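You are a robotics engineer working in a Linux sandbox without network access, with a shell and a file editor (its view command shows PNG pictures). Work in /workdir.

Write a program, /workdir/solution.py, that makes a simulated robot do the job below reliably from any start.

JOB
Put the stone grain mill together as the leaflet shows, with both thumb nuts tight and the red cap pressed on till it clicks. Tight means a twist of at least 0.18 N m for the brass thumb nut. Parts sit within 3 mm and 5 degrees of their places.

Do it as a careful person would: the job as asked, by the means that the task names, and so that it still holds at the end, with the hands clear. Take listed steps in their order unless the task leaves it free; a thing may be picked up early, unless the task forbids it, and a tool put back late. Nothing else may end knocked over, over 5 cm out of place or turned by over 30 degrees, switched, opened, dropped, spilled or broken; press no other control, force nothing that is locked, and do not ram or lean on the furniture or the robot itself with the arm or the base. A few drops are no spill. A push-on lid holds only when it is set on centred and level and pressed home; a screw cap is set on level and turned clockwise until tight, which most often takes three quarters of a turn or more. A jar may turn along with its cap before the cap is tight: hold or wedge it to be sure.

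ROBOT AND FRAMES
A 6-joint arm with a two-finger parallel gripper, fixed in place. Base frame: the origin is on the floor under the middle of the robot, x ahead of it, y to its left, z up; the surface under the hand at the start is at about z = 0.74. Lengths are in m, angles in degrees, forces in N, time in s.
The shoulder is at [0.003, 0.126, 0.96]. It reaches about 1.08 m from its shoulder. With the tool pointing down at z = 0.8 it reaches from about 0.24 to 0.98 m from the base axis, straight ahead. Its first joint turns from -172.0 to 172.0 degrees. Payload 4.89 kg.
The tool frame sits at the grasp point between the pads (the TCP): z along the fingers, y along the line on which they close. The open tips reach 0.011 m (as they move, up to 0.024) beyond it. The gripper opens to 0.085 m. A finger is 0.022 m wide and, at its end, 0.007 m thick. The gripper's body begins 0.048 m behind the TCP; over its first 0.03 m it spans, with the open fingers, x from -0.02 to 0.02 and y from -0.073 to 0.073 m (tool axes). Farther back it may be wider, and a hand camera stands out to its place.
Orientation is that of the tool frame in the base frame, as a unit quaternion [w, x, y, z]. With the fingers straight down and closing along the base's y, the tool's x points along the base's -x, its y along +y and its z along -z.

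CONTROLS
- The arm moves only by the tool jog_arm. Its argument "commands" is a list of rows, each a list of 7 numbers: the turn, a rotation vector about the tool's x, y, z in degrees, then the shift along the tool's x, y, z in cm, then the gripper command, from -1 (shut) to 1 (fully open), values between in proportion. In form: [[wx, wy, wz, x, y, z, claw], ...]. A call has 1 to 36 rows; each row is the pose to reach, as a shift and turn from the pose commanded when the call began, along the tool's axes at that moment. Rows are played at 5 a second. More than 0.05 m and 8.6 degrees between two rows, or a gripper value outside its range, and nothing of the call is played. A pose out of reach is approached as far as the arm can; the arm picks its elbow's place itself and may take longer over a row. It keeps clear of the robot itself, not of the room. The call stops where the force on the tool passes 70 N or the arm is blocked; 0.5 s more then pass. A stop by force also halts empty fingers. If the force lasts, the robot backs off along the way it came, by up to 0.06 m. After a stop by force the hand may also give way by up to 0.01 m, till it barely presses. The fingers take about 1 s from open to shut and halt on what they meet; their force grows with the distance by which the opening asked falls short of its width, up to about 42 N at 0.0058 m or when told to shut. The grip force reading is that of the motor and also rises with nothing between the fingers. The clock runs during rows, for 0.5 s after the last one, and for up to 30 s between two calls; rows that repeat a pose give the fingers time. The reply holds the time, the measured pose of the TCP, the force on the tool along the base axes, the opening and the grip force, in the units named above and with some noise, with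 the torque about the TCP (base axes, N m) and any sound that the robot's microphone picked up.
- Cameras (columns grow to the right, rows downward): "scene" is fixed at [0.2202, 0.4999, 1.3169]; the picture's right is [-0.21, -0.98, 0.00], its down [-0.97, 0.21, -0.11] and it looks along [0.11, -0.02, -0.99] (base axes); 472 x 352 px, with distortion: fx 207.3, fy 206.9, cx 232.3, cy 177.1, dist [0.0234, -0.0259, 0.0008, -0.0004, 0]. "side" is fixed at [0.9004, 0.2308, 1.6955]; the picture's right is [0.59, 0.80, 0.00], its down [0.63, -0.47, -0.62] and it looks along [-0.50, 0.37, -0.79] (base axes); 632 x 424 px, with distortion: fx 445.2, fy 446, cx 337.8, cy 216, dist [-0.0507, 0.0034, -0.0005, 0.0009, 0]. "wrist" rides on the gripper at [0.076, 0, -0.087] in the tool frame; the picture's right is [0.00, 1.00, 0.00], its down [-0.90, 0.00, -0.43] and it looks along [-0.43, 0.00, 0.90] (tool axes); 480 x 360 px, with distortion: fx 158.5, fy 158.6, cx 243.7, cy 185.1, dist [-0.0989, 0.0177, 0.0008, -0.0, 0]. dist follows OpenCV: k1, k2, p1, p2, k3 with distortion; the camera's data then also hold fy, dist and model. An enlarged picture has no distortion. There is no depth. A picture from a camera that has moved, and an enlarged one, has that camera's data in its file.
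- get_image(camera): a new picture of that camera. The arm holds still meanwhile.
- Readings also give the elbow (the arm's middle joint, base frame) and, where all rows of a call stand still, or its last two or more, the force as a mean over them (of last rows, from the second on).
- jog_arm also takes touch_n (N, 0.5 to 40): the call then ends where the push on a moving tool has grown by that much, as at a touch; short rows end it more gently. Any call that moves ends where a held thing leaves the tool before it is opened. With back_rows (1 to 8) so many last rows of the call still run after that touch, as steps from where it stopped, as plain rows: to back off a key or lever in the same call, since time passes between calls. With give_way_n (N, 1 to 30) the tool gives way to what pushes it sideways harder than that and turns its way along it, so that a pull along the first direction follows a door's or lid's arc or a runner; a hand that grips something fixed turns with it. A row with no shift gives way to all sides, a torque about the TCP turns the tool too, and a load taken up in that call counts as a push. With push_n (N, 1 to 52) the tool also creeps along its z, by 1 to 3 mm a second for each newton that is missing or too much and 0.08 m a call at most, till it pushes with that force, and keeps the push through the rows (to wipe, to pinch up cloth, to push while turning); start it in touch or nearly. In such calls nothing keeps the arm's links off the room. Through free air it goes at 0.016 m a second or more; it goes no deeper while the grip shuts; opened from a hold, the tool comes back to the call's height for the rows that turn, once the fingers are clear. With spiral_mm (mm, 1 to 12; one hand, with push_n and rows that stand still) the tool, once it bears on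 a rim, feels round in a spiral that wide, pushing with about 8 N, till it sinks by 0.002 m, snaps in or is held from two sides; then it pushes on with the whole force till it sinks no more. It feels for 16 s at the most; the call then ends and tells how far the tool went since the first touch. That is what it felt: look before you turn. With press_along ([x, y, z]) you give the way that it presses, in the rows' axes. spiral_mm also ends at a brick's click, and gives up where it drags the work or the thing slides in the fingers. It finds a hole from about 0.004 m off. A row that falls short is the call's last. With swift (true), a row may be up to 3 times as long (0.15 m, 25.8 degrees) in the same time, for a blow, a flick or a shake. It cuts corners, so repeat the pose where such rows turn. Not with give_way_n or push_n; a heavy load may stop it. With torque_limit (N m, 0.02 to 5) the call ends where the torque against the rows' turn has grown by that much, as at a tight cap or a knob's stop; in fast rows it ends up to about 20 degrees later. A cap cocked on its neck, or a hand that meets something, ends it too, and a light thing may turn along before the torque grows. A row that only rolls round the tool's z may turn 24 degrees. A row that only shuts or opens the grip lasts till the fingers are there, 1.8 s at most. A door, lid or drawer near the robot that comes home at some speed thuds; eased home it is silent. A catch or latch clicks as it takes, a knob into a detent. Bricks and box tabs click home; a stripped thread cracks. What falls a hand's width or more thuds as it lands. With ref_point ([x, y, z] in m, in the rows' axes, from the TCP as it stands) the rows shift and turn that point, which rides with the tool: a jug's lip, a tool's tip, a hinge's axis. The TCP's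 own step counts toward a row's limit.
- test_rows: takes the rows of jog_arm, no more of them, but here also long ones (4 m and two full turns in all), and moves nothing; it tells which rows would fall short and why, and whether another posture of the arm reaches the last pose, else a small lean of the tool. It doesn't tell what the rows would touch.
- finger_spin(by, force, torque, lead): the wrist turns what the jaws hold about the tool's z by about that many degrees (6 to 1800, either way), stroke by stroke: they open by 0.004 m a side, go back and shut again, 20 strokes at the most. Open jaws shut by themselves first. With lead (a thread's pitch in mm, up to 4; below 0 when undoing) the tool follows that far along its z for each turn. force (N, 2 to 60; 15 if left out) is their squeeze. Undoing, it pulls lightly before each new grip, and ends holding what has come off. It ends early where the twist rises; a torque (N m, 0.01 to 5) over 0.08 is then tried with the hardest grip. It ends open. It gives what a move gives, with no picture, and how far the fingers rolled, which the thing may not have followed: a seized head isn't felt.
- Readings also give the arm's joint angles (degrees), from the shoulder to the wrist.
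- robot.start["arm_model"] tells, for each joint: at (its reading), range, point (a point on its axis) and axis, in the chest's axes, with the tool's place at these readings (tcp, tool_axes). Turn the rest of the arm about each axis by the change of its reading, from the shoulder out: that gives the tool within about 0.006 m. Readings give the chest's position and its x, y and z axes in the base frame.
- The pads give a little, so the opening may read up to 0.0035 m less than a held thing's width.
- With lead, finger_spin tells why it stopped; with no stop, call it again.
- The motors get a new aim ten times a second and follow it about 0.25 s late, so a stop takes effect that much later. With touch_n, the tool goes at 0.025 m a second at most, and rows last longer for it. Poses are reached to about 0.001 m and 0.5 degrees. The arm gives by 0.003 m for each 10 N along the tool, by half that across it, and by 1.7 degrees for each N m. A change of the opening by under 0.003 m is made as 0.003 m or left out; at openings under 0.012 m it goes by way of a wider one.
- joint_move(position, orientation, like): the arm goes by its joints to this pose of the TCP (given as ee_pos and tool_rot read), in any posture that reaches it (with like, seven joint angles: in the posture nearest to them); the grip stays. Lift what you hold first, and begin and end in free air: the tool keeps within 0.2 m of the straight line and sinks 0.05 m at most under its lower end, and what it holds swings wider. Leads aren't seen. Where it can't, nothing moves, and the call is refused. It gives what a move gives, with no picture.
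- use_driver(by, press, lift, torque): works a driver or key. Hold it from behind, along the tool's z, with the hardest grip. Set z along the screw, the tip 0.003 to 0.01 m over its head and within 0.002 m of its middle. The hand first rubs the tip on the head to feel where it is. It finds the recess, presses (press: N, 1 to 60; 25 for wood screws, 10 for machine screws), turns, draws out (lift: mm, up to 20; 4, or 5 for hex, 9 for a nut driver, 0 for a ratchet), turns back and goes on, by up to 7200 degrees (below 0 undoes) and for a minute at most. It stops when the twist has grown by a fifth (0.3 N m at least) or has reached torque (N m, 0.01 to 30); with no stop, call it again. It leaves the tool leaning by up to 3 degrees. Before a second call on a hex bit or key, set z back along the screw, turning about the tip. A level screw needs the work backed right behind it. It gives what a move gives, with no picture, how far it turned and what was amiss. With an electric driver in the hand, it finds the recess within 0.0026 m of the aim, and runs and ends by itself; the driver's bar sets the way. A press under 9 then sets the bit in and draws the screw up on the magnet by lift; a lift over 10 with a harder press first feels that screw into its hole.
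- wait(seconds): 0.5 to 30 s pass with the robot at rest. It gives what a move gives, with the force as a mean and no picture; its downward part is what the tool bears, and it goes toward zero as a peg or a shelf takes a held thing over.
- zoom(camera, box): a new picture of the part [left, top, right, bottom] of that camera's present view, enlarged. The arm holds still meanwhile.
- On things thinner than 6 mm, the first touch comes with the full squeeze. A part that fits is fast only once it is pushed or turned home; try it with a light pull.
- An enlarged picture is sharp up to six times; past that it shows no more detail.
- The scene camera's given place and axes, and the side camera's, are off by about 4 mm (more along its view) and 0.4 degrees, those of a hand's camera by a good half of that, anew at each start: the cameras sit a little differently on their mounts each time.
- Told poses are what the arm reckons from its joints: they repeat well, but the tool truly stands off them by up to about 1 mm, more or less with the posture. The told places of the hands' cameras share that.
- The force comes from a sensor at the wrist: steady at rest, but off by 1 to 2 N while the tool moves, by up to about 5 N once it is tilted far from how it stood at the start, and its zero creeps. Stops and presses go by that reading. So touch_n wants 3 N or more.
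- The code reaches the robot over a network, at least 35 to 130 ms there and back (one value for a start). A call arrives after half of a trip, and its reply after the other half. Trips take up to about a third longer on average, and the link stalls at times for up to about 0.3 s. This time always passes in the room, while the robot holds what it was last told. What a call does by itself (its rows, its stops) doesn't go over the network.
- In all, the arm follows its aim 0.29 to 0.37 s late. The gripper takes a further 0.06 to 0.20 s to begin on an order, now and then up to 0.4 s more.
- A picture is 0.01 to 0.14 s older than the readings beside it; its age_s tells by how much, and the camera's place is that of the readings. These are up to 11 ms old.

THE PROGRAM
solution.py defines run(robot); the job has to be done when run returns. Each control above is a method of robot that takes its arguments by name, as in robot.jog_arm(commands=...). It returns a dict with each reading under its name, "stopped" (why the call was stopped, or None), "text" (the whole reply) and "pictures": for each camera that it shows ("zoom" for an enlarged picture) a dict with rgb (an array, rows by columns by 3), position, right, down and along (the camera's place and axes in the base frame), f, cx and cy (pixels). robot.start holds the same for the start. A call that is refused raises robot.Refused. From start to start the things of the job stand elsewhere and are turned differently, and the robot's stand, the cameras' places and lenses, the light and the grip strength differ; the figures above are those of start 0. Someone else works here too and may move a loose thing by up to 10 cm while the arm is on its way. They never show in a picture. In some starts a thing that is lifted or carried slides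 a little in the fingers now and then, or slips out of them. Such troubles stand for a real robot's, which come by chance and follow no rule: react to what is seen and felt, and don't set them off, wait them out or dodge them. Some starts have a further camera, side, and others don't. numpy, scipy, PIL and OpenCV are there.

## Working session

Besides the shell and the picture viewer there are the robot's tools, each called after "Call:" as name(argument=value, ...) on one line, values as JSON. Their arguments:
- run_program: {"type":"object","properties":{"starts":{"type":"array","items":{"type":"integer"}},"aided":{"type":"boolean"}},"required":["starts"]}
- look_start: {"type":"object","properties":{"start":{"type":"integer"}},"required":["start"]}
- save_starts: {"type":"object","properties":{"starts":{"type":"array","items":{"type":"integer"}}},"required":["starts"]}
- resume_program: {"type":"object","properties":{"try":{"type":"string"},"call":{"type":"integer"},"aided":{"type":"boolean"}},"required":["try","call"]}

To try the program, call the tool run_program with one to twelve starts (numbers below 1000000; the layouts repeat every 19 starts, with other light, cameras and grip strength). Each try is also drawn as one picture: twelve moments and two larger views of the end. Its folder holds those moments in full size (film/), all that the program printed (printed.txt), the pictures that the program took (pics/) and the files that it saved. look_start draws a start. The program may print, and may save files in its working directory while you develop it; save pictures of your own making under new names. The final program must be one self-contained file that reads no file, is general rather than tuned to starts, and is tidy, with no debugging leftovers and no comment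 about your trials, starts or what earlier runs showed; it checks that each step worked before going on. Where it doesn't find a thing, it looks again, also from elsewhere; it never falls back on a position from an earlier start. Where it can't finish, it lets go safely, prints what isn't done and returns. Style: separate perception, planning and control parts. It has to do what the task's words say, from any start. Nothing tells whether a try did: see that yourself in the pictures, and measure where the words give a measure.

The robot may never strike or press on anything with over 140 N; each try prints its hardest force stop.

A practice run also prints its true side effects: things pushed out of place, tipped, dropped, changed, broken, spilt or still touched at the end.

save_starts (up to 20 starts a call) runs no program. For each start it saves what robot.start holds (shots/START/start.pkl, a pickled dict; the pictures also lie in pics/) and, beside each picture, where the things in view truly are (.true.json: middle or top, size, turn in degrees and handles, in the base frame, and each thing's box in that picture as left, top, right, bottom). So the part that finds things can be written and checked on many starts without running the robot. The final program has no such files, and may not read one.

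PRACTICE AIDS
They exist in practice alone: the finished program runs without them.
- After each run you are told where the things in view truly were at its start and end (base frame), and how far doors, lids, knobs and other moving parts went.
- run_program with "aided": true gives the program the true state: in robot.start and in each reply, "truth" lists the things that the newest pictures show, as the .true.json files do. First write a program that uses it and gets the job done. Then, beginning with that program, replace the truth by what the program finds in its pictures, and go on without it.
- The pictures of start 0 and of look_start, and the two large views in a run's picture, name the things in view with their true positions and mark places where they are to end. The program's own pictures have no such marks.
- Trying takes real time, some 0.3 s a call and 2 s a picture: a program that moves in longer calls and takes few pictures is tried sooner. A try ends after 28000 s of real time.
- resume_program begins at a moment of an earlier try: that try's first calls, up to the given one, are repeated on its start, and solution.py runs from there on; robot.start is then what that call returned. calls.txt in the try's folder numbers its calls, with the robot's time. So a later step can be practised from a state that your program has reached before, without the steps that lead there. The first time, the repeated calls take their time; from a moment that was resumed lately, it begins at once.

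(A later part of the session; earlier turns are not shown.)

```bash
cd /workdir; cut -c1-230 runs/046_start218/log.txt | head -120
```

```text
survey [] #0 t=0
  cam [ 1.52  4.59 -4.52 -0.1  -0.02 -0.19] stand [354.98 720.04 751.89] yaw -94.0 tilt 0.0 missing []
do ['bronze bush'] #31 t=72
shift_stand [] #31 t=72
    see stand #35 e0.69 p0.80 s1.17 d[ 0.08  0.57  0.05  0.2  -0.08 -0.  ]
    review stand e0.66 p0.76 s0.96
find_missing ['stand'] #44
   stand found [369.03 707.36  98.46] yaw -101.8 tilt 0.1 cpu 3 [([0.369, 0.707, 0.851], 0)]
    see stand #56 e0.64 p0.81 s0.98 d[ 0.38  0.49 -0.21  0.02  0.08  0.02]
    review stand e0.69 p0.86 s0.48
find_missing ['stand'] #64
   stand found [377.73 692.88  98.48] yaw -94.2 tilt 0.1 cpu 3 [([0.378, 0.693, 0.851], 0)]
    see stand #78 e0.74 p0.74 s0.70 d[-0.36 -0.3  -0.21 -0.03 -0.   -0.04]
pick ['bronze bush'] #78 t=215
    see bronze bush #83 e0.77 p0.66 s0.83 d[ 0.35  0.54  0.85 -0.18  0.06 -7.88]
    review stand e0.67 p0.81 s0.71
    see bronze bush #90 e0.79 p0.61 s0.77 d[-0.18  0.01 -2.36  0.41  0.18  0.34]
    in hand  d [-0.07 -0.09  0.02  0.02  0.3   0.01] true-believed [ 0.01  0.2  -0.29] tilt 0/0.1
    #91 jog_ar [8] stopped in row 4: the held thing left the tool; the commanded pose is now the measured one at[106.18  -1.5   43.13] F=[0.  0.  0.7] T=[-0.1  -0.06  0.03] w=0.0 
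Trying again: the part has slipped out of the fingers.
!!! SETBACK the part has slipped out of the fingers #91
do ['bronze bush'] #93 t=247
find_missing ['bronze bush'] #93
   bronze bush STILL MISSING cpu 128 [([0.343, 0.59, 0.765], 74)]
shift_stand [] #128 t=367
Trying again: the bronze bush isn't found.
!!! SETBACK the bronze bush isn't found #128
do ['bronze bush'] #129 t=400
find_missing ['bronze bush'] #129
  SHORT 130 3 [-1.39 -0.5  13.75  0.22 -0.34  0.13] t: 400.9 | ee_pos: [0.0091, 0.8202, 1.1202] | tool_rot: [-0.002, 0.997, -0.003, 0.076] | ft_force: [-0.4, -0.1, -0.1] | ft_torque: [0.03, -0.07, 0.0] | grip_width: 0.0369 | grip_
   bronze bush STILL MISSING cpu 132 [([0.343, 0.59, 0.765], 74)]
shift_stand [] #164 t=521
Trying again: the bronze bush isn't found.
!!! SETBACK the bronze bush isn't found #164
do ['bronze bush'] #165 t=552
find_missing ['bronze bush'] #165
   bronze bush found [693.97 934.49  11.31] yaw -7.8 tilt 115.3 cpu 128 [([0.343, 0.59, 0.765], 74)]
shift_stand [] #200 t=672
    see bronze bush #207 e0.76 p0.50 s0.13 d[ 1.48 -4.51 -0.    0.09 -1.74  0.82]
    see bronze bush #207 enan p0.03 s0.00 d[ 0.06  1.22  0.05  0.04 -0.05  0.02]
Trying again: no way is found to move the bronze bush.
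!!! SETBACK no way is found to move the bronze bush #207
do ['bronze bush'] #208 t=724
find_missing ['bronze bush'] #208
   bronze bush found [581.98 948.05   8.87] yaw -19.2 tilt 112.6 cpu 26 [([0.343, 0.59, 0.765], 74)]
shift_stand [] #216 t=745
    see bronze bush #222 e0.71 p0.33 s0.28 d[ 0.49 -0.72  0.37  0.82 -1.41  0.59]
    see bronze bush #222 e0.73 p0.34 s0.19 d[ 0.37 -0.21 -0.75  0.14 -1.06  0.46]
Trying again: no way is found to move the bronze bush.
!!! SETBACK no way is found to move the bronze bush #222
do ['bronze bush'] #223 t=790
find_missing ['bronze bush'] #223
   bronze bush found [428.58 762.34  71.49] yaw 176.3 tilt 92.2 cpu 30 [([0.343, 0.59, 0.765], 74)]
shift_stand [] #230 t=808
pick ['bronze bush'] #230 t=808
    see bronze bush #235 e0.45 p0.66 s0.81 d[-4.39 -7.48  0.38  0.32 -1.22  0.03]
    see bronze bush #235 e0.20 p0.61 s0.50 d[-2.38  0.16 -0.71  0.12  1.68 -0.07]
Trying again: the bronze bush isn't where it was.
!!! SETBACK the bronze bush isn't where it was #235
do ['bronze bush'] #236 t=854
find_missing ['bronze bush'] #236
   bronze bush found [591.68 940.72  18.63] yaw 27.2 tilt 106.8 cpu 29 [([0.343, 0.59, 0.765], 74)]
shift_stand [] #243 t=870
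    see bronze bush #250 e0.30 p0.55 s0.90 d[-3.63 11.25  1.1   2.93  1.57 -0.21]
    see bronze bush #250 e0.22 p0.66 s0.98 d[ 1.25  1.65  0.19 -0.13  0.9  -0.32]
Trying again: no way is found to move the bronze bush.
!!! SETBACK no way is found to move the bronze bush #250
do ['bronze bush'] #251 t=920
find_missing ['bronze bush'] #251
   bronze bush found [563.21 937.07  12.76] yaw 160.6 tilt 69.1 cpu 32 [([0.343, 0.59, 0.765], 74)]
shift_stand [] #258 t=939
    see bronze bush #265 e0.47 p0.41 s0.42 d[-0.86 -1.47  0.91 -0.78 -0.03 -0.01]
    improved bronze bush e0.61 p0.32 s0.81 d[ 0.68 -1.24 -1.17  3.8   1.81  7.48]
    see bronze bush #265 e0.52 p0.09 s0.43 d[-1.84  5.42 -3.06 -1.63  2.03 -1.2 ]
Not done no way is found to move the bronze bush
Trying again: no way is found to move the bronze bush.
!!! SETBACK no way is found to move the bronze bush #265
END real 1360 s, cpu 582, sim 996 s, calls 267
```

View /workdir/runs/046_start218/film.png

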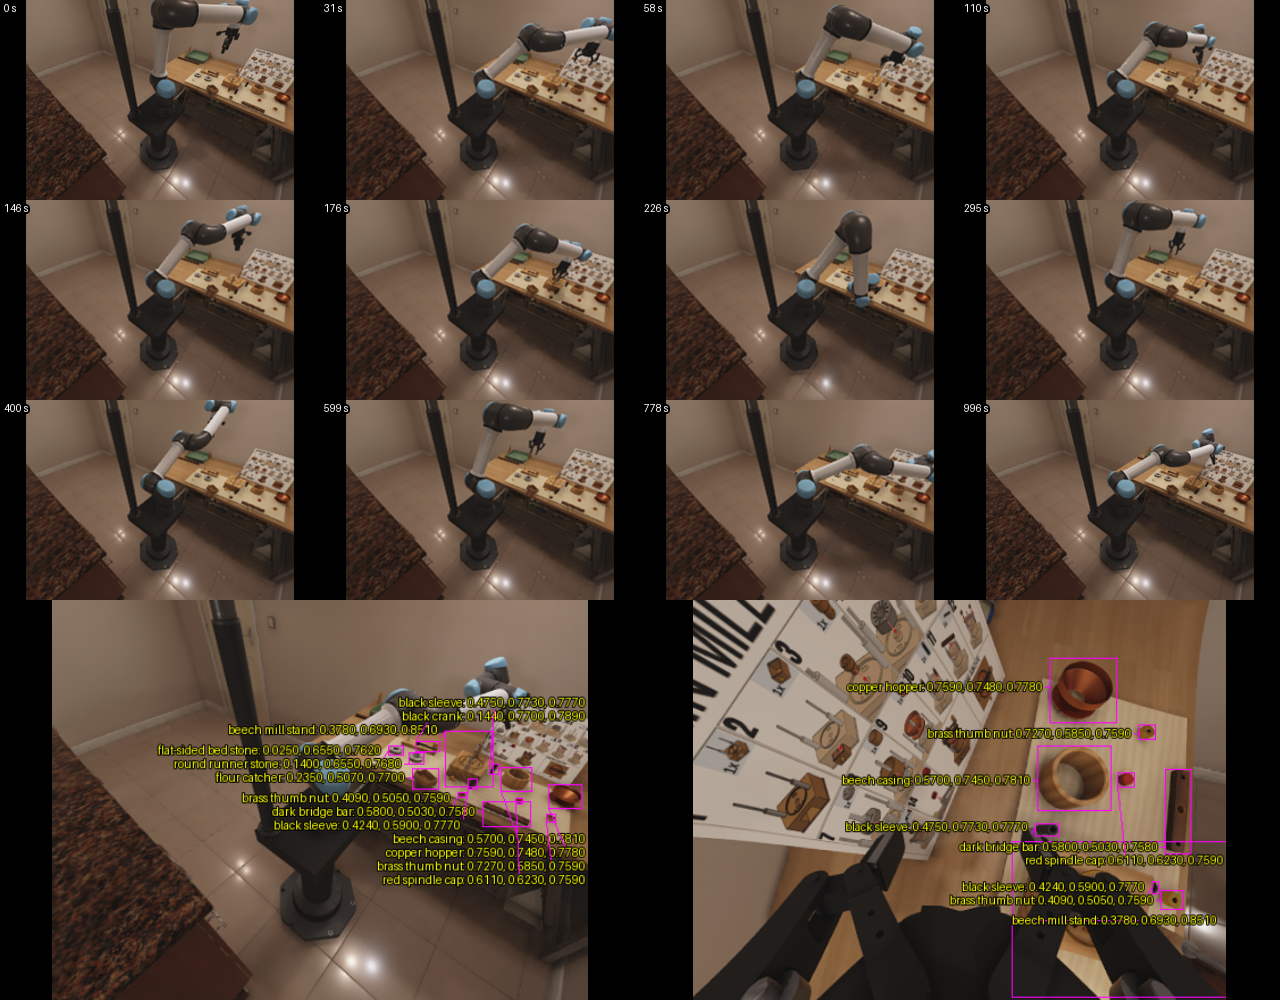

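```bash
cd /workdir; cat src/d_search.py src/e_scene.py
```

```text
# ======================================================================================
# Perception: searching pictures for shapes that rest on level ground
# ======================================================================================

# Middle and spread of brightness, redness and yellowness, as in View.tints.
PAINTS = {
    "beech": ((-0.2, 0.12, 0.15), (0.25, 0.055, 0.08)),
    "black": ((-0.88, -0.06, -0.17), (0.25, 0.06, 0.08)),
    "board": ((0.0, 0.0, 0.0), (0.25, 0.05, 0.06)),
    "brass": ((-0.4, 0.12, 0.49), (0.35, 0.09, 0.13)),
    "bronze": ((-0.5, 0.2, 0.31), (0.35, 0.07, 0.11)),
    "copper": ((-0.85, 0.46, 0.1), (0.3, 0.16, 0.1)),
    "mirror": ((-0.3, 0.05, 0.0), (0.4, 0.1, 0.13)),
    "paper": ((0.05, -0.09, -0.17), (0.25, 0.05, 0.04)),
    "red": ((-0.55, 0.69, -0.08), (0.25, 0.16, 0.07)),
    "steel": ((0.0, -0.1, -0.19), (0.35, 0.06, 0.07)),
    "stone": ((-0.03, -0.09, -0.17), (0.25, 0.04, 0.045)),
    "walnut": ((-0.75, 0.19, 0.02), (0.2, 0.07, 0.08)),
    "white": ((0.28, -0.11, -0.17), (0.14, 0.04, 0.04)),
}


def paint_likeness(tints, paint):
    middle, spread = np.array(PAINTS[paint], np.float32)
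    return 1 / (1 + (np.sum(((tints - middle) / spread) ** 2, axis=-1) / 6) ** 2)


def shown_paint(paint, pose):
    """Polished steel mirrors the wood round it while it stands upright, and else the grey ceiling."""
    return "steel" if paint == "mirror" and pose[2, 2] < 0.95 else paint


def paint_support(model, pose, views, others=()):
    """From 0 to 1: how well the views show the model's paints where the pose puts them."""
    likeness = [np.zeros(1)]
    for paint, points in model.dabs:
        points = carry(pose, points)
        for view in views:
            shown = points[view.shows(points, [(model.body, pose), *others])]
            if len(shown):
                likeness.append(paint_likeness(view.tints(view.pixels(shown)), shown_paint(paint, pose)))
    return np.concatenate(likeness).mean()


@lru_cache(maxsize=None)
def outline_from_above(model, rest):
    """Points and directions of the edges that show from above when a model lies in one of its rests."""
    pose = model.rests[rest]
    points, tangents = model.edges_from(carry(inv(pose), 10 * UP))
    eyes = carry(inv(pose), np.array([[1, 0, 3], [0, 1, 3], [-1, 0, 3], [0, -1, 3]]))
    tangents = tangents @ pose[:3, :3].T
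    shown = (np.sum([model.body.hides(points, eye) for eye in eyes], axis=0) <= 1) & (np.abs(tangents[:, 2]) < 0.9)
    some = np.flatnonzero(shown)[::shown.sum() // 100 + 1]
    return carry(pose, points[some]), np.arctan2(tangents[some, 1], tangents[some, 0])


@lru_cache(maxsize=None)
def paints_from_above(model, rest):
    """(paint, point) pairs on the faces that show from above when a model lies in one of its rests."""
    pose, dabs = model.rests[rest], []
    up = pose[2, :3]
    for solid in model.body.solids:
        if solid.paint in PAINTS:
            points = solid.skin(max(1.5 * MM, model.body.radius / 30))
            points = points[~model.body.hides(points, 10 * up) & (solid.distance(points + MM * up) > 0.5 * MM)]
            for aside in np.vstack([pose[:2, :3], -pose[:2, :3]]) * 1.2 * MM:
                points = points[solid.crosses(points + aside + 0.01 * up, points + aside - 0.01 * up, 0)]
            some = np.random.default_rng(0).permutation(carry(pose, points))[:20]
            dabs += [(shown_paint(solid.paint, pose), point) for point in some]
    return dabs


class Evidence:
    """Maps, over one view, of edges that run in given level directions and of paints."""

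    DIRECTIONS = 8

    def __init__(self, view, blur):
        self.view, self.maps, self.blur = view, {}, blur
        rows, columns = view.rgb.shape[:2]
        self.pixels = grid(np.arange(columns), np.arange(rows)).reshape(rows, columns, 2).astype(np.float32)
        coarse = self.pixels[3::6, 3::6]
        rays = np.dstack([coarse, np.ones(coarse.shape[:2])]).reshape(-1, 3) @ inv(view.lens).T
        clear = view.shows(carry(view.pose, 0.25 * rays)).reshape(coarse.shape[:2]).astype(np.float32)
        self.maps["seen"] = cv2.resize(cv2.erode(clear, np.ones((3, 3))), (columns, rows))
        self.tints = view.tints()

    def __getitem__(self, key):
        if key not in self.maps:
            likeness = paint_likeness(self.tints, key) if key in PAINTS else self._edges(key)
            self.maps[key] = likeness.astype(np.float32) * self.maps["seen"]
        return self.maps[key]

    def _edges(self, direction):
        angle = direction * np.pi / self.DIRECTIONS
        vanishing = self.view.lens @ self.view.pose[:3, :3].T @ [np.cos(angle), np.sin(angle), 0]
        along = unit(vanishing[:2] - self.pixels * vanishing[2])
        likeness = edge_likeness(self.view.slopes, along[..., ::-1] * [-1, 1])
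        return cv2.dilate(likeness.astype(np.float32), np.ones((self.blur, self.blur)))


class Mosaic:
    """The evidence of several views, laid over each other on level grids above a patch of ground."""

    def __init__(self, views, low, high, ground, cell=2 * MM):
        self.low, self.ground, self.cell, self.layers = np.array(low), ground, cell, {}
        self.size = np.ceil((np.array(high) - low) / cell).astype(int)
        blurs = [cell * view.lens[0, 0] / (view.eye[2] - ground) for view in views]
        self.evidence = [Evidence(view, 2 * max(1, round(blur / 2)) + 1) for view, blur in zip(views, blurs)]

    def _total(self, key, level):
        corner = shift(*self.low, self.ground + 2 * self.cell * level)
        total = np.zeros(self.size[::-1], np.float32)
        for evidence in self.evidence:
            onto = evidence.view.lens @ (inv(evidence.view.pose) @ corner)[:3, [0, 1, 3]] * [self.cell, self.cell, 1]
            total += cv2.warpPerspective(evidence[key], onto, tuple(self.size), flags=cv2.WARP_INVERSE_MAP | 1)
        return total

    def _layer(self, key, height):
        level = round(height / (2 * self.cell))
        if ("seen", level) not in self.layers:
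            self.layers["seen", level] = self._total("seen", level) + 0.3
        if (key, level) not in self.layers:
            self.layers[key, level] = (self._total(key, level) + 0.05) / self.layers["seen", level]
        return self.layers[key, level]

    def _mean(self, keys, points):
        """For each cell, the mean evidence at the points as they lie around it."""
        total = np.zeros(self.size[::-1], np.float32)
        for key, point in zip(keys, points):
            x, y = np.clip(np.round(point[:2] / self.cell).astype(int), 1 - self.size, self.size - 1)
            total[max(-y, 0):self.size[1] - max(y, 0), max(-x, 0):self.size[0] - max(x, 0)] += \
                self._layer(key, point[2])[max(y, 0):self.size[1] + min(y, 0), max(x, 0):self.size[0] + min(x, 0)]
        return total / len(points) if len(points) else total + 1

    def likely_poses(self, model, rest, count, yaws=None, lift=0.0):
        """The poses in which a model in one of its rests, `lift` above the ground, agrees best with the evidence."""
        points, angles = outline_from_above(model, rest)
        dabs = paints_from_above(model, rest)
        middle = points.mean(axis=0) * [1, 1, 0]
        period = model.period if np.allclose(np.abs(model.rests[rest][2, 2]), 1) else 360
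        gap = min(1.8 * self.cell / norm((points - middle)[:, :2], axis=1).max() / DEGREE, 10)
        peaks = []
        for yaw in spaced(*(yaws or (0, period)), gap):
            pose = turn("z", yaw) @ shift(*lift * UP - middle)
            directions = np.round((angles / np.pi + yaw / 180) * Evidence.DIRECTIONS).astype(int) % Evidence.DIRECTIONS
            scores = self._mean(directions, carry(pose, points))
            scores *= self._mean([paint for paint, _ in dabs], [carry(pose, point) for _, point in dabs]) + 0.1
            for _ in range(count):
                _, score, _, cell = cv2.minMaxLoc(scores)
                cv2.circle(scores, cell, 5, 0, -1)
                peaks.append((score, shift(*self.low + self.cell * np.array(cell), self.ground) @ pose))
        poses = []
        for _, pose in sorted(peaks, key=lambda peak: -peak[0]):
            placed = carry(pose, points)
            twins = [other @ turn("z", angle) for other in poses for angle in range(0, 360, period or 360)]
            if all(norm(placed - carry(twin, points), axis=1).mean() > 6 * self.cell for twin in twins):
                poses.append(pose)
                if len(poses) == count:
                    break
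        return [pose @ model.rests[rest] for pose in poses]


# ======================================================================================
# Perception: what stands where
# ======================================================================================

class Thing:
    """Something in the room. Its pose is kept relative to what bears it: the room (None), the stand or the arm.

    A missing thing keeps the pose in which it was last known. One that has tumbled may lie anyhow.
    """

    def __init__(self, model, pose=None):
        self.model, self.local, self.bearer, self.missing, self.tumbled = model, pose, None, pose is None, False

    @property
    def pose(self):
        return self.local if self.bearer is None else self.bearer.pose @ self.local

    @property
    def middle(self):
        return carry(self.pose, self.model.body.middle)

    @property
    def skin(self):
        return carry(self.pose, self.model.body.skin(6 * MM))

    def put(self, pose, bearer=None):
        self.local, self.bearer, self.missing = pose if bearer is None else inv(bearer.pose) @ pose, bearer, False

    def lose(self):
        self.put(self.pose)
        self.missing, self.tumbled = True, self.model is not STAND


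def solids_of(things):
    return [(thing.model.body, thing.pose) for thing in things]


class Find(namedtuple("Find", "model pose edges paint shown")):
    """A fitted pose, how well the pictures bear out its edges and its paints, and what share of it they show."""

    @property
    def plainness(self):
        """How plainly the edges show, allowing for the faint ones of the spindle, which mirrors the room."""
        return self.edges + 0.1 * (self.model is SPINDLE)

    @property
    def telling(self):
        """Whether enough of the shape shows to tell it; any straight edge may pass for a bit of the spindle."""
        return self.shown > {STAND: 0.1, SPINDLE: 0.35}.get(self.model, 0.2)

    @property
    def sure(self):
        return self.plainness > 0.5 and self.paint > 0.25 and self.telling

    @property
    def score(self):
        return np.nan_to_num(self.edges) + 0.3 * self.paint


def best_of(finds):
    return max(finds, key=lambda find: find.score)


def level_pivot(model, pose):
    """The frame in the middle of a model that has the room's axes."""
    return inv(pose) @ shift(*carry(pose, model.body.middle))


def examine(model, pose, views, spreads, reach=0.0, pivot=None, others=()):
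    """Fit a model with the first of the spreads, or with a later, looser one that does clearly better."""
    pivot = level_pivot(model, pose) if pivot is None else pivot
    best, support = None, np.nan
    for spread in spreads:
        fitted, edges = fit(model, pose, views, spread, reach, pivot, others)
        if best is None or edges > support + 0.025:
            best, support = fitted, edges
    shown = max(len(Sighting(view, model, best, others)) for view in views) / sum(len(edge[0]) for edge in model.edges)
    return Find(model, best, support, paint_support(model, best, views, others), shown)


def improve(find, views, spread, changes, pivot=None, others=()):
    """Fit anew after each of some changes to a find's pose, for as long as one of them does clearly better."""
    for _ in range(3):
        frame = level_pivot(find.model, find.pose) if pivot is None else pivot
        best = best_of([examine(find.model, find.pose @ frame @ change @ inv(frame), views, [spread], 3 * MM, pivot,
                                others) for change in changes])
        if best.score < find.score + 0.02 or best.shown < 0.6 * find.shown:
            break
        find = best
    return find


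class Grip:
    """Keeps track of how a part sits between the pads, where it may slide and swing."""

    FREE, CLOSE = leeway(2, 0.7, 4, 1, 5, 1), leeway(0.7, 0.7, 0.3, 0.4, 0.5, 0.7)
    SLIDES = [*[shift(z=z * MM) for z in (3, 7, 12)], *[turn("y", angle) for angle in (5, -5, 12, -12, 20, -20)]]

    def __init__(self, thing, tool, width):
        self.thing, self.seen, self.edges = thing, None, 0.0
        self.pinch = shift(z=tip_reach(width) - 5 * MM) @ turn("y", np.arcsin(-tool[2, 0]) / DEGREE)

    @property
    def sights(self):
        """The (point, radius) balls that have to be pictured."""
        if self.thing.model is SPINDLE:
            return [(carry(self.thing.pose, z * MM * UP), 30 * MM) for z in (14, 155)]
        return [(self.thing.middle, self.thing.model.body.radius + 10 * MM)]

    def update(self, views, others):
        """Correct the part's pose; whether it has slid since the last look. If it isn't seen, it has tumbled."""
        thing, pivot = self.thing, inv(self.thing.local) @ self.pinch
        tool, slid = thing.bearer.pose, False
        find = free = examine(thing.model, thing.pose, views, [self.FREE], 6 * MM, pivot, others)
        if self.seen is not None:
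            find = examine(thing.model, tool @ self.seen, views, [self.CLOSE], 0.0, pivot, others)
        if not find.edges > max(0.45, self.edges - 0.06, free.edges - 0.08):
            free = improve(free, views, self.FREE, self.SLIDES, pivot, others)
            find = find if find.edges > free.edges - 0.08 else free
        thing.tumbled = not find.edges > 0.38
        if thing.tumbled:
            return True
        if self.seen is not None:
            sightings = [Sighting(view, thing.model, find.pose) for view in views]
            slid = any(len(seen) and seen.apart(find.pose, tool @ self.seen) > 0.9 * MM for seen in sightings)
        if slid:
            thing.local = inv(tool) @ find.pose @ inv(self.seen) @ thing.local
        self.seen, self.edges = inv(tool) @ find.pose, find.edges
        pose, edges = fit(thing.model, thing.pose, views, self.CLOSE, 2 * MM, pivot, others)
        thing.put(pose if edges > find.edges - 0.1 else find.pose, thing.bearer)
        return slid


class Scene:
    """The things of the job, as last seen."""

    RESTING = leeway(4, 4, 0.8, 0.3, 0.3, 5), leeway(4, 4, 4, 4, 4, 5)
    TWISTS = [turn("z", 4), turn("z", -4)]
    TILTS = [*[turn(axis, angle) for axis in "xy" for angle in (12, -12)], shift(z=6 * MM), shift(z=-6 * MM), *TWISTS]
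    # Shifts by which a large rectangle may be mistaken, when some other straight edge is taken for one of its own.
    SHIFTS = [shift(*way * 15 * MM * count) for way in np.eye(3)[:2] for count in (-4, -3, -2, -1, 1, 2, 3, 4)]
    # Turns by which a part may be mistaken from afar.
    LOOKALIKES = {SPINDLE: (22, 45, 67), RUNNER: range(15, 180, 15)}
    # Heights above the board, in mm, at which a fallen part is looked for: anywhere, and on the mill.
    LOW_LIFTS, HIGH_LIFTS = (0, -12, 10, 20, 32), (62, 72, 82, 101, 120, 132, 146, 166, 184)

    def __init__(self):
        self.camera = Camera()
        self.fixtures = self.board, self.table, self.leaflet = Thing(BOARD), Thing(TABLE), Thing(LEAFLET)
        self.board.local = shift(z=TABLE_HEIGHT + 11 * MM)
        self.stand, self.holder = Thing(STAND), Thing(HOLDER)
        self.parts = [Thing(model) for model in (DRAWER, BUSH, BED, SPINDLE, RING, RUNNER, CASING, HOPPER,
                                                 SLEEVE, SLEEVE, BRIDGE, NUT, NUT, CRANK, CAP)]
        self.drawer = self.parts[0]
        # For each model, the places at which it was taken to be and couldn't be had.
        self.doubts = defaultdict(list)

    @property
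    def ground(self):
        return self.board.pose[2, 3]

    @property
    def loose(self):
        """The things that stand by themselves, found or not."""
        return [thing for thing in (self.stand, self.holder, *self.parts) if thing.bearer is None]

    @property
    def missing(self):
        return [thing for thing in self.loose if thing.missing]

    @property
    def mill(self):
        return [self.stand, *[part for part in self.parts if part.bearer is self.stand]]

    def fitted(self, model):
        return next(thing for thing in self.mill if thing.model is model)

    def standing(self, *without):
        """Everything with a known place that isn't in the hand."""
        return [thing for thing in (*self.fixtures, self.stand, self.holder, *self.parts)
                if thing.bearer in (None, self.stand) and not (thing.bearer or thing).missing and thing not in without]

    def hiding(self, *without):
        return solids_of(self.standing(self.board, self.table, *without))

    def find_board(self, views, base):
        """Look for the board all round the robot's base. Its y is made to point away from the robot."""
        mosaic = Mosaic(views, base[:2] - 1.1, base[:2] + 1.1, self.ground, cell=6 * MM)
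        spread = leeway(10, 10, 3, 0, 0, 3)
        find = best_of([examine(BOARD, pose, views, [spread], 10 * MM) for pose in mosaic.likely_poses(BOARD, 0, 4)])
        find = improve(find, views, spread, self.SHIFTS, SAME)
        if find.edges > 0.45 and find.paint > 0.3:
            self._set_board(max(BOARD.turned(find.pose), key=lambda pose: pose[:3, 1] @ (pose[:3, 3] - base)))

    def _set_board(self, pose):
        self.board.put(pose)
        self.table.put(pose)

    def refit_board(self, views, z_spread):
        """Correct the board's pose, and take its colour as the measure for all others."""
        spread = leeway(8, 8, z_spread, 0, 0, 2)
        find = examine(BOARD, self.board.pose, views, [spread], 10 * MM, SAME)
        self._set_board(improve(find, views, spread, self.SHIFTS, SAME).pose)
        points = carry(self.board.pose, grid(spaced(-0.4, 0.4, 0.02), spaced(-0.15, 0.15, 0.02), [0]))
        colours = [view.sample(view.pixels(points))[view.shows(points)] for view in views]
        self.camera.board_colour = np.median(np.vstack(colours), axis=0)

    def find_leaflet(self, views):
        behind, yaw = carry(self.board.pose, np.array([0, 0.3, -7 * MM])), heading(self.board.pose)
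        mosaic = Mosaic(views, behind[:2] - 0.7, behind[:2] + 0.7, behind[2], cell=5 * MM)
        spread = leeway(12, 12, 2, 0, 0, 5)
        find = best_of([examine(LEAFLET, pose, views, [spread], 15 * MM)
                        for pose in mosaic.likely_poses(LEAFLET, 0, 12, (yaw - 40, yaw + 40))])
        find = improve(find, views, spread, self.SHIFTS + self.TWISTS, SAME)
        if find.edges > 0.6:
            self.leaflet.put(find.pose)

    def calibrate(self, views):
        """Find the camera's true place, the stand's front and the board's height from views all round the stand."""
        for reach in (8 * MM, 0.0):
            pose, _ = fit(STAND, self.stand.pose, views, leeway(6, 6, 6, 0.1, 0.1, 2), reach, camera=self.camera)
            find = best_of([examine(STAND, pose @ turn("z", yaw), views, [leeway(2, 2, 2, 0.1, 0.1, 1)])
                            for yaw in (0, 180)])
            self.stand.put(find.pose)
        if find.sure:
            self._set_board(shift(z=find.pose[2, 3] - self.ground) @ self.board.pose)
        self.stand.missing = not find.sure

    def search(self, views, things, near=None):
        """Look for missing things near a point, or all over the board."""
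        corners = carry(self.board.pose, grid([-0.5, 0.5], [-0.22, 0.3], [0])) if near is None else [near]
        margin = 0.0 if near is None else 0.22
        patches = [(np.min(corners, axis=0) - margin, np.max(corners, axis=0) + margin, self.LOW_LIFTS)]
        if not self.stand.missing and any(thing.tumbled for thing in things):
            patches.append((self.stand.middle - 0.12, self.stand.middle + 0.12, self.HIGH_LIFTS))
        mosaics = [(Mosaic(views, low[:2], high[:2], self.ground), lifts) for low, high, lifts in patches]
        kinds = {thing.model: thing for thing in sorted(things, key=lambda thing: thing.tumbled)}
        finds = [find for thing in kinds.values() for find in self._finds(thing, self._guesses(thing, mosaics), views)]
        for find in sorted(map(self._discounted, finds), key=lambda find: -find.score):
            wanted = [thing for thing in things if thing.missing and thing.model is find.model]
            if wanted and find.sure and self._is_possible(find):
                wanted[0].put(find.pose)

    def doubt(self, thing):
        """Count a thing as missing, and hold its place against it. A part that misleads twice may have tumbled."""
        self.doubts[thing.model].append(thing.middle)
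        thing.missing = True
        thing.tumbled |= thing in self.parts and len(self.doubts[thing.model]) > 1

    def _discounted(self, find):
        middle = carry(find.pose, find.model.body.middle)
        count = sum(norm(place - middle) < 15 * MM for place in self.doubts[find.model])
        return find._replace(edges=find.edges - 0.1 * count)

    def _guesses(self, thing, mosaics):
        """Poses in which a missing thing may be: where the mosaics suggest it, and where it was or has fallen."""
        model, poses = thing.model, []
        rests = range(len(model.rests)) if thing.tumbled or model is CRANK else [0]
        if model is SPINDLE and not self.holder.missing:
            poses += [self.holder.pose @ shift(z=4 * MM) @ turn("z", yaw) for yaw in (0, *self.LOOKALIKES[SPINDLE])]
        if thing.tumbled:
            poses += [pose for mosaic, lifts in mosaics for lift in lifts for rest in rests
                      for pose in mosaic.likely_poses(model, rest, 2 if lift else 5, lift=lift * MM)]
        elif not poses:
            poses += [pose for rest in rests for pose in mosaics[0][0].likely_poses(model, rest, 5)]
        if thing.local is None:
            return poses
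        if model is STAND:
            poses = [pose @ turn("z", 180 * (pose[:3, 0] @ thing.pose[:3, 0] < 0)) for pose in poses]
        heights = spaced(0, 0.23, 6 * MM) + self.ground - thing.pose[2, 3] if thing.tumbled else [0]
        return poses + [shift(z=height) @ thing.pose for height in heights]

    def _finds(self, thing, poses, views):
        def hiding(pose):
            borne = [(part.model.body, pose @ part.local) for part in self.parts if part.bearer is thing]
            return borne + self.hiding(self.holder)

        finds = [examine(thing.model, pose, views, self.RESTING, 4 * MM, others=hiding(pose)) for pose in poses]
        if thing.tumbled:
            likely = sorted((find for find in finds if find.shown > 0.2 and self._is_possible(find, 8 * MM)),
                            key=lambda find: -find.score)[:4]
            finds += [improve(find, views, self.RESTING[1], self.TILTS, others=hiding(None)) for find in likely]
        return finds

    def _is_possible(self, find, slack=0.0):
        """Whether a find rests on something and is clear of what is known; the mill and the holder may take a part."""
        points, borne = carry(find.pose, find.model.body.skin(5 * MM)), False
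        for thing in self.standing():
            gaps = thing.model.body.distance(points, 0.02, thing.pose) + slack
            borne |= gaps.min() < 9 * MM + 2 * slack
            nests = thing in self.mill and thing.model is not find.model
            sunk = np.mean(gaps < (-5 * MM if thing in self.fixtures else -2 * MM * nests)) > 0.03
            twin = norm(thing.middle - points.mean(axis=0)) < 8 * MM and not nests
            if (sunk or twin) and not (thing is self.holder and find.model in (SPINDLE, CRANK)):
                return False
        return borne

    def confirm(self, thing, views):
        """Correct the pose of a loose thing from close views; it counts as missing if they don't show it there."""
        model, others = thing.model, self.hiding(thing, self.holder)
        turns = [about(model.body.middle, turn("z", yaw)) for yaw in self.LOOKALIKES.get(model, ())]
        turns += [model.flip] if thing.tumbled and model in (BUSH, SPINDLE, NUT, CAP) else []
        find = examine(model, thing.pose, views, self.RESTING, 6 * MM, others=others)
        if thing.tumbled or not find.edges > 0.56:
            find = improve(find, views, self.RESTING[1], self.TILTS if thing.tumbled else self.TWISTS, others=others)
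        find = best_of([find, *[examine(model, find.pose @ change, views, self.RESTING, 4 * MM, others=others)
                                for change in turns]])
        if find.plainness > 0.5 and find.paint > 0.1 and find.telling:
            thing.put(find.pose)
        else:
            self.doubt(thing)
        return not thing.missing

    def review(self, view, around):
        """Whether a view bears out the loose things near a point; any that it should show and doesn't is missing."""
        near = [thing for thing in self.loose
                if not thing.missing and norm((thing.middle - around)[:2]) < 0.22 and thing is not self.holder]
        for thing in near:
            find = examine(thing.model, thing.pose, [view], [leeway(2, 2, 1, 0.3, 0.3, 2)], 3 * MM,
                           others=self.hiding(thing, self.holder))
            thing.missing = find.shown > (0.15 if thing is self.stand else 0.4) and find.score < 0.42
        return not any(thing.missing for thing in near)

    def confirm_stand(self, wide, close):
        """Correct the stand's pose from a wide view and close ones; it counts as missing if they don't show it."""
        stand, spread = self.stand, leeway(3, 3, 0.5, 0.05, 0.05, 2)
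        level, others = shift(*stand.pose[:2, 3], self.ground) @ turn("z", heading(stand.pose)), self.hiding(stand)
        find = examine(STAND, level, [wide, *close], [spread], others=others)
        if not find.edges > 0.56:
            rough = examine(STAND, level, [wide], [leeway(6, 6, 0.5, 0.05, 0.05, 4)], 12 * MM, others=others)
            find = best_of([find, examine(STAND, rough.pose, [wide, *close], [spread], others=others)])
            find = improve(find, [wide, *close], spread, self.TWISTS, others=others)
        stand.missing = not find.edges > 0.4
        if not stand.missing:
            stand.put(find.pose)
        return not stand.missing

    def refine_guide(self, part, views):
        """Correct the pose of a fitted part within the play that it has."""
        spread = leeway(0.6, 0.6, 0.5, 0.3, 0.3, 4) if part.model is SPINDLE else leeway(0.7, 0.7, 0.5, 0.1, 0.1, 0)
        find = examine(part.model, part.pose, views, [spread], 4 * MM, SAME, self.hiding(part))
        if find.edges > 0.4:
            part.put(find.pose, self.stand)

    def find_fitted(self, part, views, way, left):
        """The best fit for a part on the mill, which is tried as it was left, cocked, and shifted along its way out,
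        or back along it if it had some of its way left to go."""
        spread = leeway(0.4, 2, 0.1, 0.05, 0.05, 0.2) if part is self.drawer else leeway(1.5, 1.5, 2, 1, 1, 2)
        shifts = [shift(*offset * MM * way) for offset in (4, 10, -4, -10) if offset > 0 or left > 1.5 * MM]
        others = self.hiding(part)
        find = examine(part.model, part.pose, views, [spread], 3 * MM, SAME, others)
        find = improve(find, views, spread, shifts, SAME, others)
        if part is not self.drawer and not find.plainness > 0.58:
            find = improve(find, views, self.RESTING[1], self.TILTS, others=others)
        return find
```

```bash
cd /workdir; cat dev/dbg.py; cat dev/t204.py; cat src/i_worker.py
```

```text
exec(open('/workdir/dev/lib.py').read())
MODELS={m.name:m for m in list(globals().values()) if isinstance(m,Model)}
def loadrun(r):
    D=pickle.load(open((glob.glob(f'/workdir/runs/{r}/dbg.pkl') or glob.glob(f'/workdir/runs/{r}*/dbg.pkl'))[0],'rb'));cam=Camera();cam.correction,cam.board_colour=D['cam'];V={}
    for n,(told,lens,jpg,T,w) in D['views'].items():
        V[n]=View(dict(position=told[:3,3],right=told[:3,0],down=told[:3,1],along=told[:3,2],f=lens[0,0],fy=lens[1,1],cx=lens[0,2],cy=lens[1,2],rgb=cv2.imdecode(jpg,1)),cam,[(hand_body(w),T)]);V[n].tool=T
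    return D,V
exec(open('/workdir/dev/unsnap.py').read())
def restore(D,n):
    class R: start=D['start']
    return unsnap(Assembler(R),D['states'][n])
def lean_of(tool): return np.degrees(np.arcsin(np.clip(tool[2,0],-1,1)))
if __name__=='__main__' and len(sys.argv)>2 and 'dbg' in sys.argv[0]:
    D,V=loadrun(sys.argv[1]);ns=[n for a in sys.argv[2:] for n in (range(int(a.split('-')[0]),int(a.split('-')[-1])+1)) if n in V]
    ims=[overlay(V[n],list({name:(MODELS[name],P) for _,name,P,P0,vs in D['ov'] if n in vs}.values())) for n in ns]
    c=3 if len(ns)<=9 else 4
    sheet(ims,'/workdir/m1.png',cols=min(c,len(ns)),size=(1800//c,1350//c),labels=ns)
exec(open('/workdir/dev/dbg.py').read().split("if __name__")[0])
print({m.name:sum(1 for o in grips_for(m) if o[1] is HOLDS[m][-1]) for m in (BUSH,RING,SLEEVE,NUT,CAP,CRANK)})
D,V=loadrun('043_start201')
A=restore(D,190);S=A.scene
th=[t for t in S.parts if t.model is SPINDLE][0]
last=th.middle*[1,1,0]+S.ground*UP
S.search([V[n] for n in (193,195,197)],[th],last); print(th.missing,fmt(th.pose),th.middle)
pl=A.planner;t=time.time();m=pl.transfer(th,pl.seat(STEPS[3]));print(m and m[:2],time.time()-t)
m=pl.detour(th,pl.seat(STEPS[3]));print(m and fmt(m[1].poses[0]),time.time()-t)
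D,V=loadrun('043_start211')
A=restore(D,103);S=A.scene
th=[t for t in S.parts if t.model is BUSH][0]
last=th.middle*[1,1,0]+S.ground*UP
S.search([V[n] for n in (106,108,110)],[th],last); print(th.missing,fmt(th.pose),th.middle)
pl=A.planner;t=time.time();m=pl.detour(th,pl.seat(STEPS[1]));print(m and (m[0].model.name,fmt(m[1].poses[0])),time.time()-t)
for cost,hold,grip in grips_for(BUSH):
    if hold is HOLDS[BUSH][-1]:
        r=pl.taking(th,hold,grip);print(cost,r.cost,[b.model.name for b in r.blockers])


# ======================================================================================
# Control: looking, picking up and setting down
# ======================================================================================

class Worker:
    """The arm at work in the scene."""

    ATTEMPTS = 8
    # Where, in notches of the arm across the way in, a part is tried if it doesn't go in at once.
    PROBES = sorted((probe for probe in grid(range(-2, 3), range(-2, 3)) if 0 < norm(probe) < 2.5), key=norm)

    def __init__(self, robot):
        self.arm, self.scene, self.kinematics = Arm(robot), Scene(), Kinematics(robot.start)
        self.planner = Planner(self.kinematics, self.scene, self.arm)
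        self.router = Router(self.kinematics, self.scene, self.arm)
        self.held = self.hold = self.grip = None
        self.setback, self.setbacks_in_hand = None, 0

    def persist(self, action, *arguments):
        """Carry out an action, and begin it anew after each setback."""
        for _ in range(self.ATTEMPTS):
            try:
                if self.setback:
                    print(f"Trying again: {self.setback}.")
                    self.regroup()
                return action(*arguments)
            except Setback as setback:
                self.setback = setback
        raise self.setback

    def regroup(self):
        """After a setback, note what has become of the held part, draw back into free air and see what was met."""
        setback, self.setback = self.setback, None
        self.setbacks_in_hand += 1
        if self.held and (self.held is self.scene.stand or isinstance(setback, Dropped)):
            self.let_go().lose()
        self.rise()
        if isinstance(setback, Bumped) and not self.scene.stand.missing:
            self.rise(0.25)
            view = self.look(self.scene.stand.middle, 1)
            self.scene.review(view, self.arm.pose[:3, 3])
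            self.scene.confirm_stand(view, [])

    def travel(self, goal):
        route = self.router.route(goal)
        if route is None:
            raise Setback("there is no clear way for the arm")
        flight, descent = route
        self.arm.aim = self.arm.pose
        if not (self.arm.follow(flight) and self.arm.follow(descent, touch_n=10)):
            raise Bumped(f"the arm was stopped on its way: {self.arm.reading['stopped']}")

    def rise(self, height=0.0):
        """Lift a held part clear of the mill, or the empty hand a little, and go on to that height above the board."""
        arm = self.arm
        arm.aim = arm.pose
        for offset in self.planner.way_clear(self.held) if self.held else ():
            if offset.any() and not arm.slide(self.router.within_reach(offset), touch_n=8):
                raise Setback(f"the {self.abandon().model.name} doesn't come free")
        lift = max(height - self.router.headroom(arm.pose), 0 if self.held else self.planner.HOVER)
        if lift:
            arm.slide(self.router.within_reach(lift * UP))

    def set_fingers(self, opening):
        """Open or shut the empty hand, rising first to where the fingers have room for that."""
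        for _ in range(5):
            if opening == self.arm.opening or self.router.has_room(opening):
                break
            self.rise()
        self.arm.set_opening(opening)

    def look(self, point, radius, at_held=False):
        blockers = [(hand_body(self.arm.width), self.arm.pose)]
        blockers += solids_of([self.held]) if self.held and not at_held else []
        return View(self.arm.picture(point, radius), self.scene.camera, blockers)

    def look_from_above(self, spots, height, radius):
        """Views of (target, way of looking, way that is down in the picture) spots, as far as they can be had."""
        views = []
        for target, way, down in spots:
            pose = self.router.viewpoint(target, height, way, down)
            if pose is not None and self.router.route(pose):
                self.travel(pose)
                views.append(self.look(target, radius))
        if not views:
            raise Setback("no place is found to look from")
        return views

    def look_around(self, target, yaws, height, radius):
        outwards = unit((target - self.kinematics.root) * [1, 1, 0])
        downs = [carry(turn("z", yaw), outwards) for yaw in yaws]
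        return self.look_from_above([(target, unit(-UP - 0.35 * np.cos(2.8 * index + 1) * down), down)
                                     for index, down in enumerate(downs)], height, radius)

    def sweep_board(self, offset=0.0):
        board = self.scene.board.pose
        rows = [([-0.3, -0.1, 0.1, 0.3], -0.05, 0.4, 0.21), ([0.27, 0, -0.27], 0.13, 0.45, 0.28)]
        return [view for places, y, height, radius in rows for view in self.look_from_above(
            [(carry(board, np.array([x + offset, y - offset, 0])), -UP, board[:3, 1]) for x in places], height, radius)]

    def look_closely(self, tool, thing, focus, radius, frame):
        """Views from near a tool pose of a thing round a focus; each takes in the frame, a (point, radius) ball."""
        views = []
        for pose in self.router.outlooks(tool, thing, focus, radius):
            self.travel(pose)
            views.append(self.look(*frame))
        if not views:
            raise Setback(f"no place is found from which to look at the {thing.model.name}")
        return views

    def survey(self):
        """Find the board, calibrate the camera on the stand, and find everything else."""
        scene, base, wide = self.scene, self.kinematics.root * [1, 1, 0], []
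        outwards = unit((self.arm.pose[:3, 3] - base) * [1, 1, 0])
        scene.board.missing = scene.stand.missing = True
        self.rise(0.34)
        for yaws in ((35, 0, -35), (-70, -15, 15, 70), (105, 0, -105)):
            if scene.board.missing:
                ways = [carry(turn("z", yaw), outwards) for yaw in yaws]
                spots = [(base + 0.62 * way + scene.ground * UP, -UP, way) for way in ways]
                wide += self.look_from_above(spots, 0.55, 1)
                scene.find_board(wide, base)
        if scene.board.missing:
            raise Setback("the board with the parts isn't found")
        views = self.sweep_board()
        scene.refit_board(views, 5)
        scene.search(views, [scene.stand])
        if not scene.stand.missing:
            scene.calibrate(self.look_around(scene.stand.middle - 0.02 * UP, (-130, -65, 0, 65, 130), 0.3, 0.115))
        if scene.stand.missing:
            raise Setback("the stand isn't found")
        scene.refit_board(views, 0)
        scene.find_leaflet(views + wide)
        if scene.leaflet.missing:
            scene.find_leaflet(views + self.sweep_board(-0.04))
        scene.search(views, [scene.holder])
        scene.search(views, scene.missing)

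    def find_missing(self):
        """Look for whatever is missing: near its last place, then all over the board, then once more from elsewhere."""
        scene = self.scene
        if scene.missing:
            self.rise(0.28)
        for thing in scene.missing:
            if thing.missing and thing.local is not None:
                last = thing.middle * [1, 1, 0] + scene.ground * UP
                scene.search(self.look_around(last, (-60, 0, 60), 0.42, 0.22), scene.missing, last)
        for offset in (0.04, -0.04):
            if scene.missing:
                scene.search(self.sweep_board(offset), scene.missing)
            for thing in scene.missing:
                thing.tumbled = thing in scene.parts
        for thing in scene.missing:
            scene.doubts[thing.model].clear()
        if scene.stand.missing:
            raise Setback("the stand isn't found")

    def check_surroundings(self, point):
        if not self.scene.review(self.look(point, 1), point):
            raise Setback("things aren't where they were")

    def plan_transfer(self, thing, seat):
        transfer = self.planner.transfer(thing, seat)
        if transfer is None or transfer.blockers:
            raise Setback(f"there is no room to take the {thing.model.name}")
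        return transfer

    def grasp(self, thing, seat):
        """Take hold of a thing so that it can go to the seat, after a close look at it and at what stands round it."""
        arm, hover, radius = self.arm, shift(z=self.planner.HOVER), thing.model.body.radius + 15 * MM
        self.set_fingers(OPEN)
        _, hold, pose, tool, *_ = self.plan_transfer(thing, seat)
        views = self.look_closely(hover @ tool, thing, carry(pose, hold.at[:3, 3]), 2 * radius, (thing.middle, radius))
        if not self.scene.confirm(thing, views):
            raise Setback(f"the {thing.model.name} isn't where it was")
        _, hold, pose, tool, *_ = self.plan_transfer(thing, seat)
        self.set_fingers(hold.wide)
        self.travel(hover @ tool)
        arm.trim(hover @ tool, 0 * UP)
        self.check_surroundings(thing.middle)
        arm.glide(tool, touch_n=3)
        if norm((arm.pose - tool)[:3, 3]) > 2.5 * MM:
            raise Setback(f"the fingers met something on their way to the {thing.model.name}")
        arm.set_opening(0)
        if not max(hold.width - 4.5 * MM, 1.5 * MM) < arm.width < hold.width + 3 * MM:
            arm.set_opening(hold.wide)
            self.scene.doubt(thing)
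            raise Setback(f"the fingers missed the {thing.model.name}")
        self.scene.doubts[thing.model].clear()
        thing.put(hold.centred(pose, arm.pose), arm)
        self.held, self.hold, self.grip = thing, hold, Grip(thing, arm.pose, hold.width)
        arm.loaded, self.setbacks_in_hand = True, 0

    def pick(self, thing, seat):
        self.grasp(thing, seat)
        self.measure_held()
        self.rise()

    def measure_held(self):
        """See how the held part sits in the fingers; whether it has slid since the last look."""
        slid = self.grip.update([self.look(*ball, at_held=True) for ball in self.grip.sights], self.scene.hiding())
        if self.held.tumbled:
            raise Setback(f"the {self.held.model.name} isn't seen in the fingers")
        return slid

    def let_go(self, bearer=None):
        """Open the fingers; the thing that they held."""
        thing, self.held = self.held, None
        thing.put(thing.pose, bearer)
        thing.tumbled = thing.pose[2, 2] < 0.9
        self.arm.set_opening(self.hold.loose)
        return thing

    def abandon(self):
        """Lower the held part till it bears, however it sits in the fingers, and let go; the thing that was held."""
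        self.arm.slide(-(self.router.headroom(self.arm.pose) + 30 * MM) * UP, 4 * MM, touch_n=4)
        thing = self.let_go()
        thing.lose()
        return thing

    def tool_for(self, seat):
        tool = self.planner.delivery(self.held, self.hold, seat)
        if tool is None:
            raise Setback(f"the {self.held.model.name} can't be brought to its place")
        return tool

    def approach(self, seat):
        """Bring the held part over a seat, and see that all is as it was, there and in the fingers."""
        self.travel(seat.way[-1] @ self.tool_for(seat))
        self.check_surroundings(seat.poses[0][:3, 3])
        self.measure_held()

    def lower(self, seat):
        """Lower the held part into a seat till it bears, trying a little aside where it catches.

        A part that won't go the last few millimetres is left to settle by itself."""
        arm, part, tool, caught = self.arm, self.held, self.tool_for(seat), np.inf
        place, across = tool @ part.local, arm.NOTCH * np.array([np.cross(tool[:3, 1], UP), tool[:3, 1]])
        mouth = shift(z=5 * MM - self.planner.STANDOFF) @ seat.way[-1] @ tool
        self.travel(mouth)
        arm.trim(mouth, part.local[:3, 3])
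        while True:
            arm.slide(((place - arm.aim @ part.local)[2, 3] - 2.5 * MM) * UP, 2 * MM, touch_n=5)
            short = (part.pose - place)[2, 3]
            if 1.8 * MM < short < caught - 2 * MM:
                slid = self.measure_held()
                short = caught = (part.pose - place)[2, 3]
                above = shift(z=short + 2 * MM) @ place @ inv(part.local) if slid else shift(z=2 * MM) @ arm.pose
                probes = [np.zeros(2)] * slid + self.PROBES
            if short <= 1.8 * MM or short < 9 * MM and not probes:
                return
            if not probes:
                raise Setback(f"the {part.model.name} doesn't go down to its place")
            lifted = shift(z=2 * MM) @ arm.aim
            arm.follow([lifted, lifted, *straight(lifted, shift(*probes.pop(0) @ across) @ above, 5 * MM)])

    def set_down(self, seat):
        """Put the held part down in a waiting place: on the board, or in a hole of the holder."""
        holder = self.scene.holder
        if not holder.missing and holder not in seat.avoid:
            before, hole = holder.pose, seat.poses[0][:3, 3] + 16 * MM * UP
            above = seat.way[-1] @ self.tool_for(seat)
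            if not self.scene.confirm(holder, self.look_closely(above, holder, hole, 35 * MM, (hole, 60 * MM))):
                raise Setback("the holder isn't where it was")
            seat = seat._replace(poses=[holder.pose @ inv(before) @ pose for pose in seat.poses])
        self.approach(seat)
        self.lower(seat)
        self.let_go()
        self.rise()

    def move_aside(self, thing, goal=None):
        """Make the first move that gets a thing out of the way or, if a goal is given, handier for that goal."""
        move = self.planner.detour(thing, goal)
        if move is None:
            thing.tumbled, radius = True, thing.model.body.radius + 20 * MM
            seen = self.scene.confirm(thing, self.look_around(thing.middle, (-90, 0, 90), 0.27, radius))
            move = seen and self.planner.detour(thing, goal)
        if not move:
            self.scene.doubt(thing)
            raise Setback(f"no way is found to move the {thing.model.name}")
        self.pick(*move)
        self.set_down(move[1])

    def put_away(self):
        """Set the held part down in a waiting place or, if that can't be done, on any free spot."""
        if not self.held.tumbled and self.setbacks_in_hand < 4:
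            for seat in self.planner.parkings(self.held):
                if self.planner.delivery(self.held, self.hold, seat) is not None:
                    return self.set_down(seat)
        tool = self.router.over_spot(self.held, self.planner.free_spots(self.held))
        if tool is not None and self.router.route(tool):
            self.travel(tool)
        self.abandon()
        return self.rise()
```

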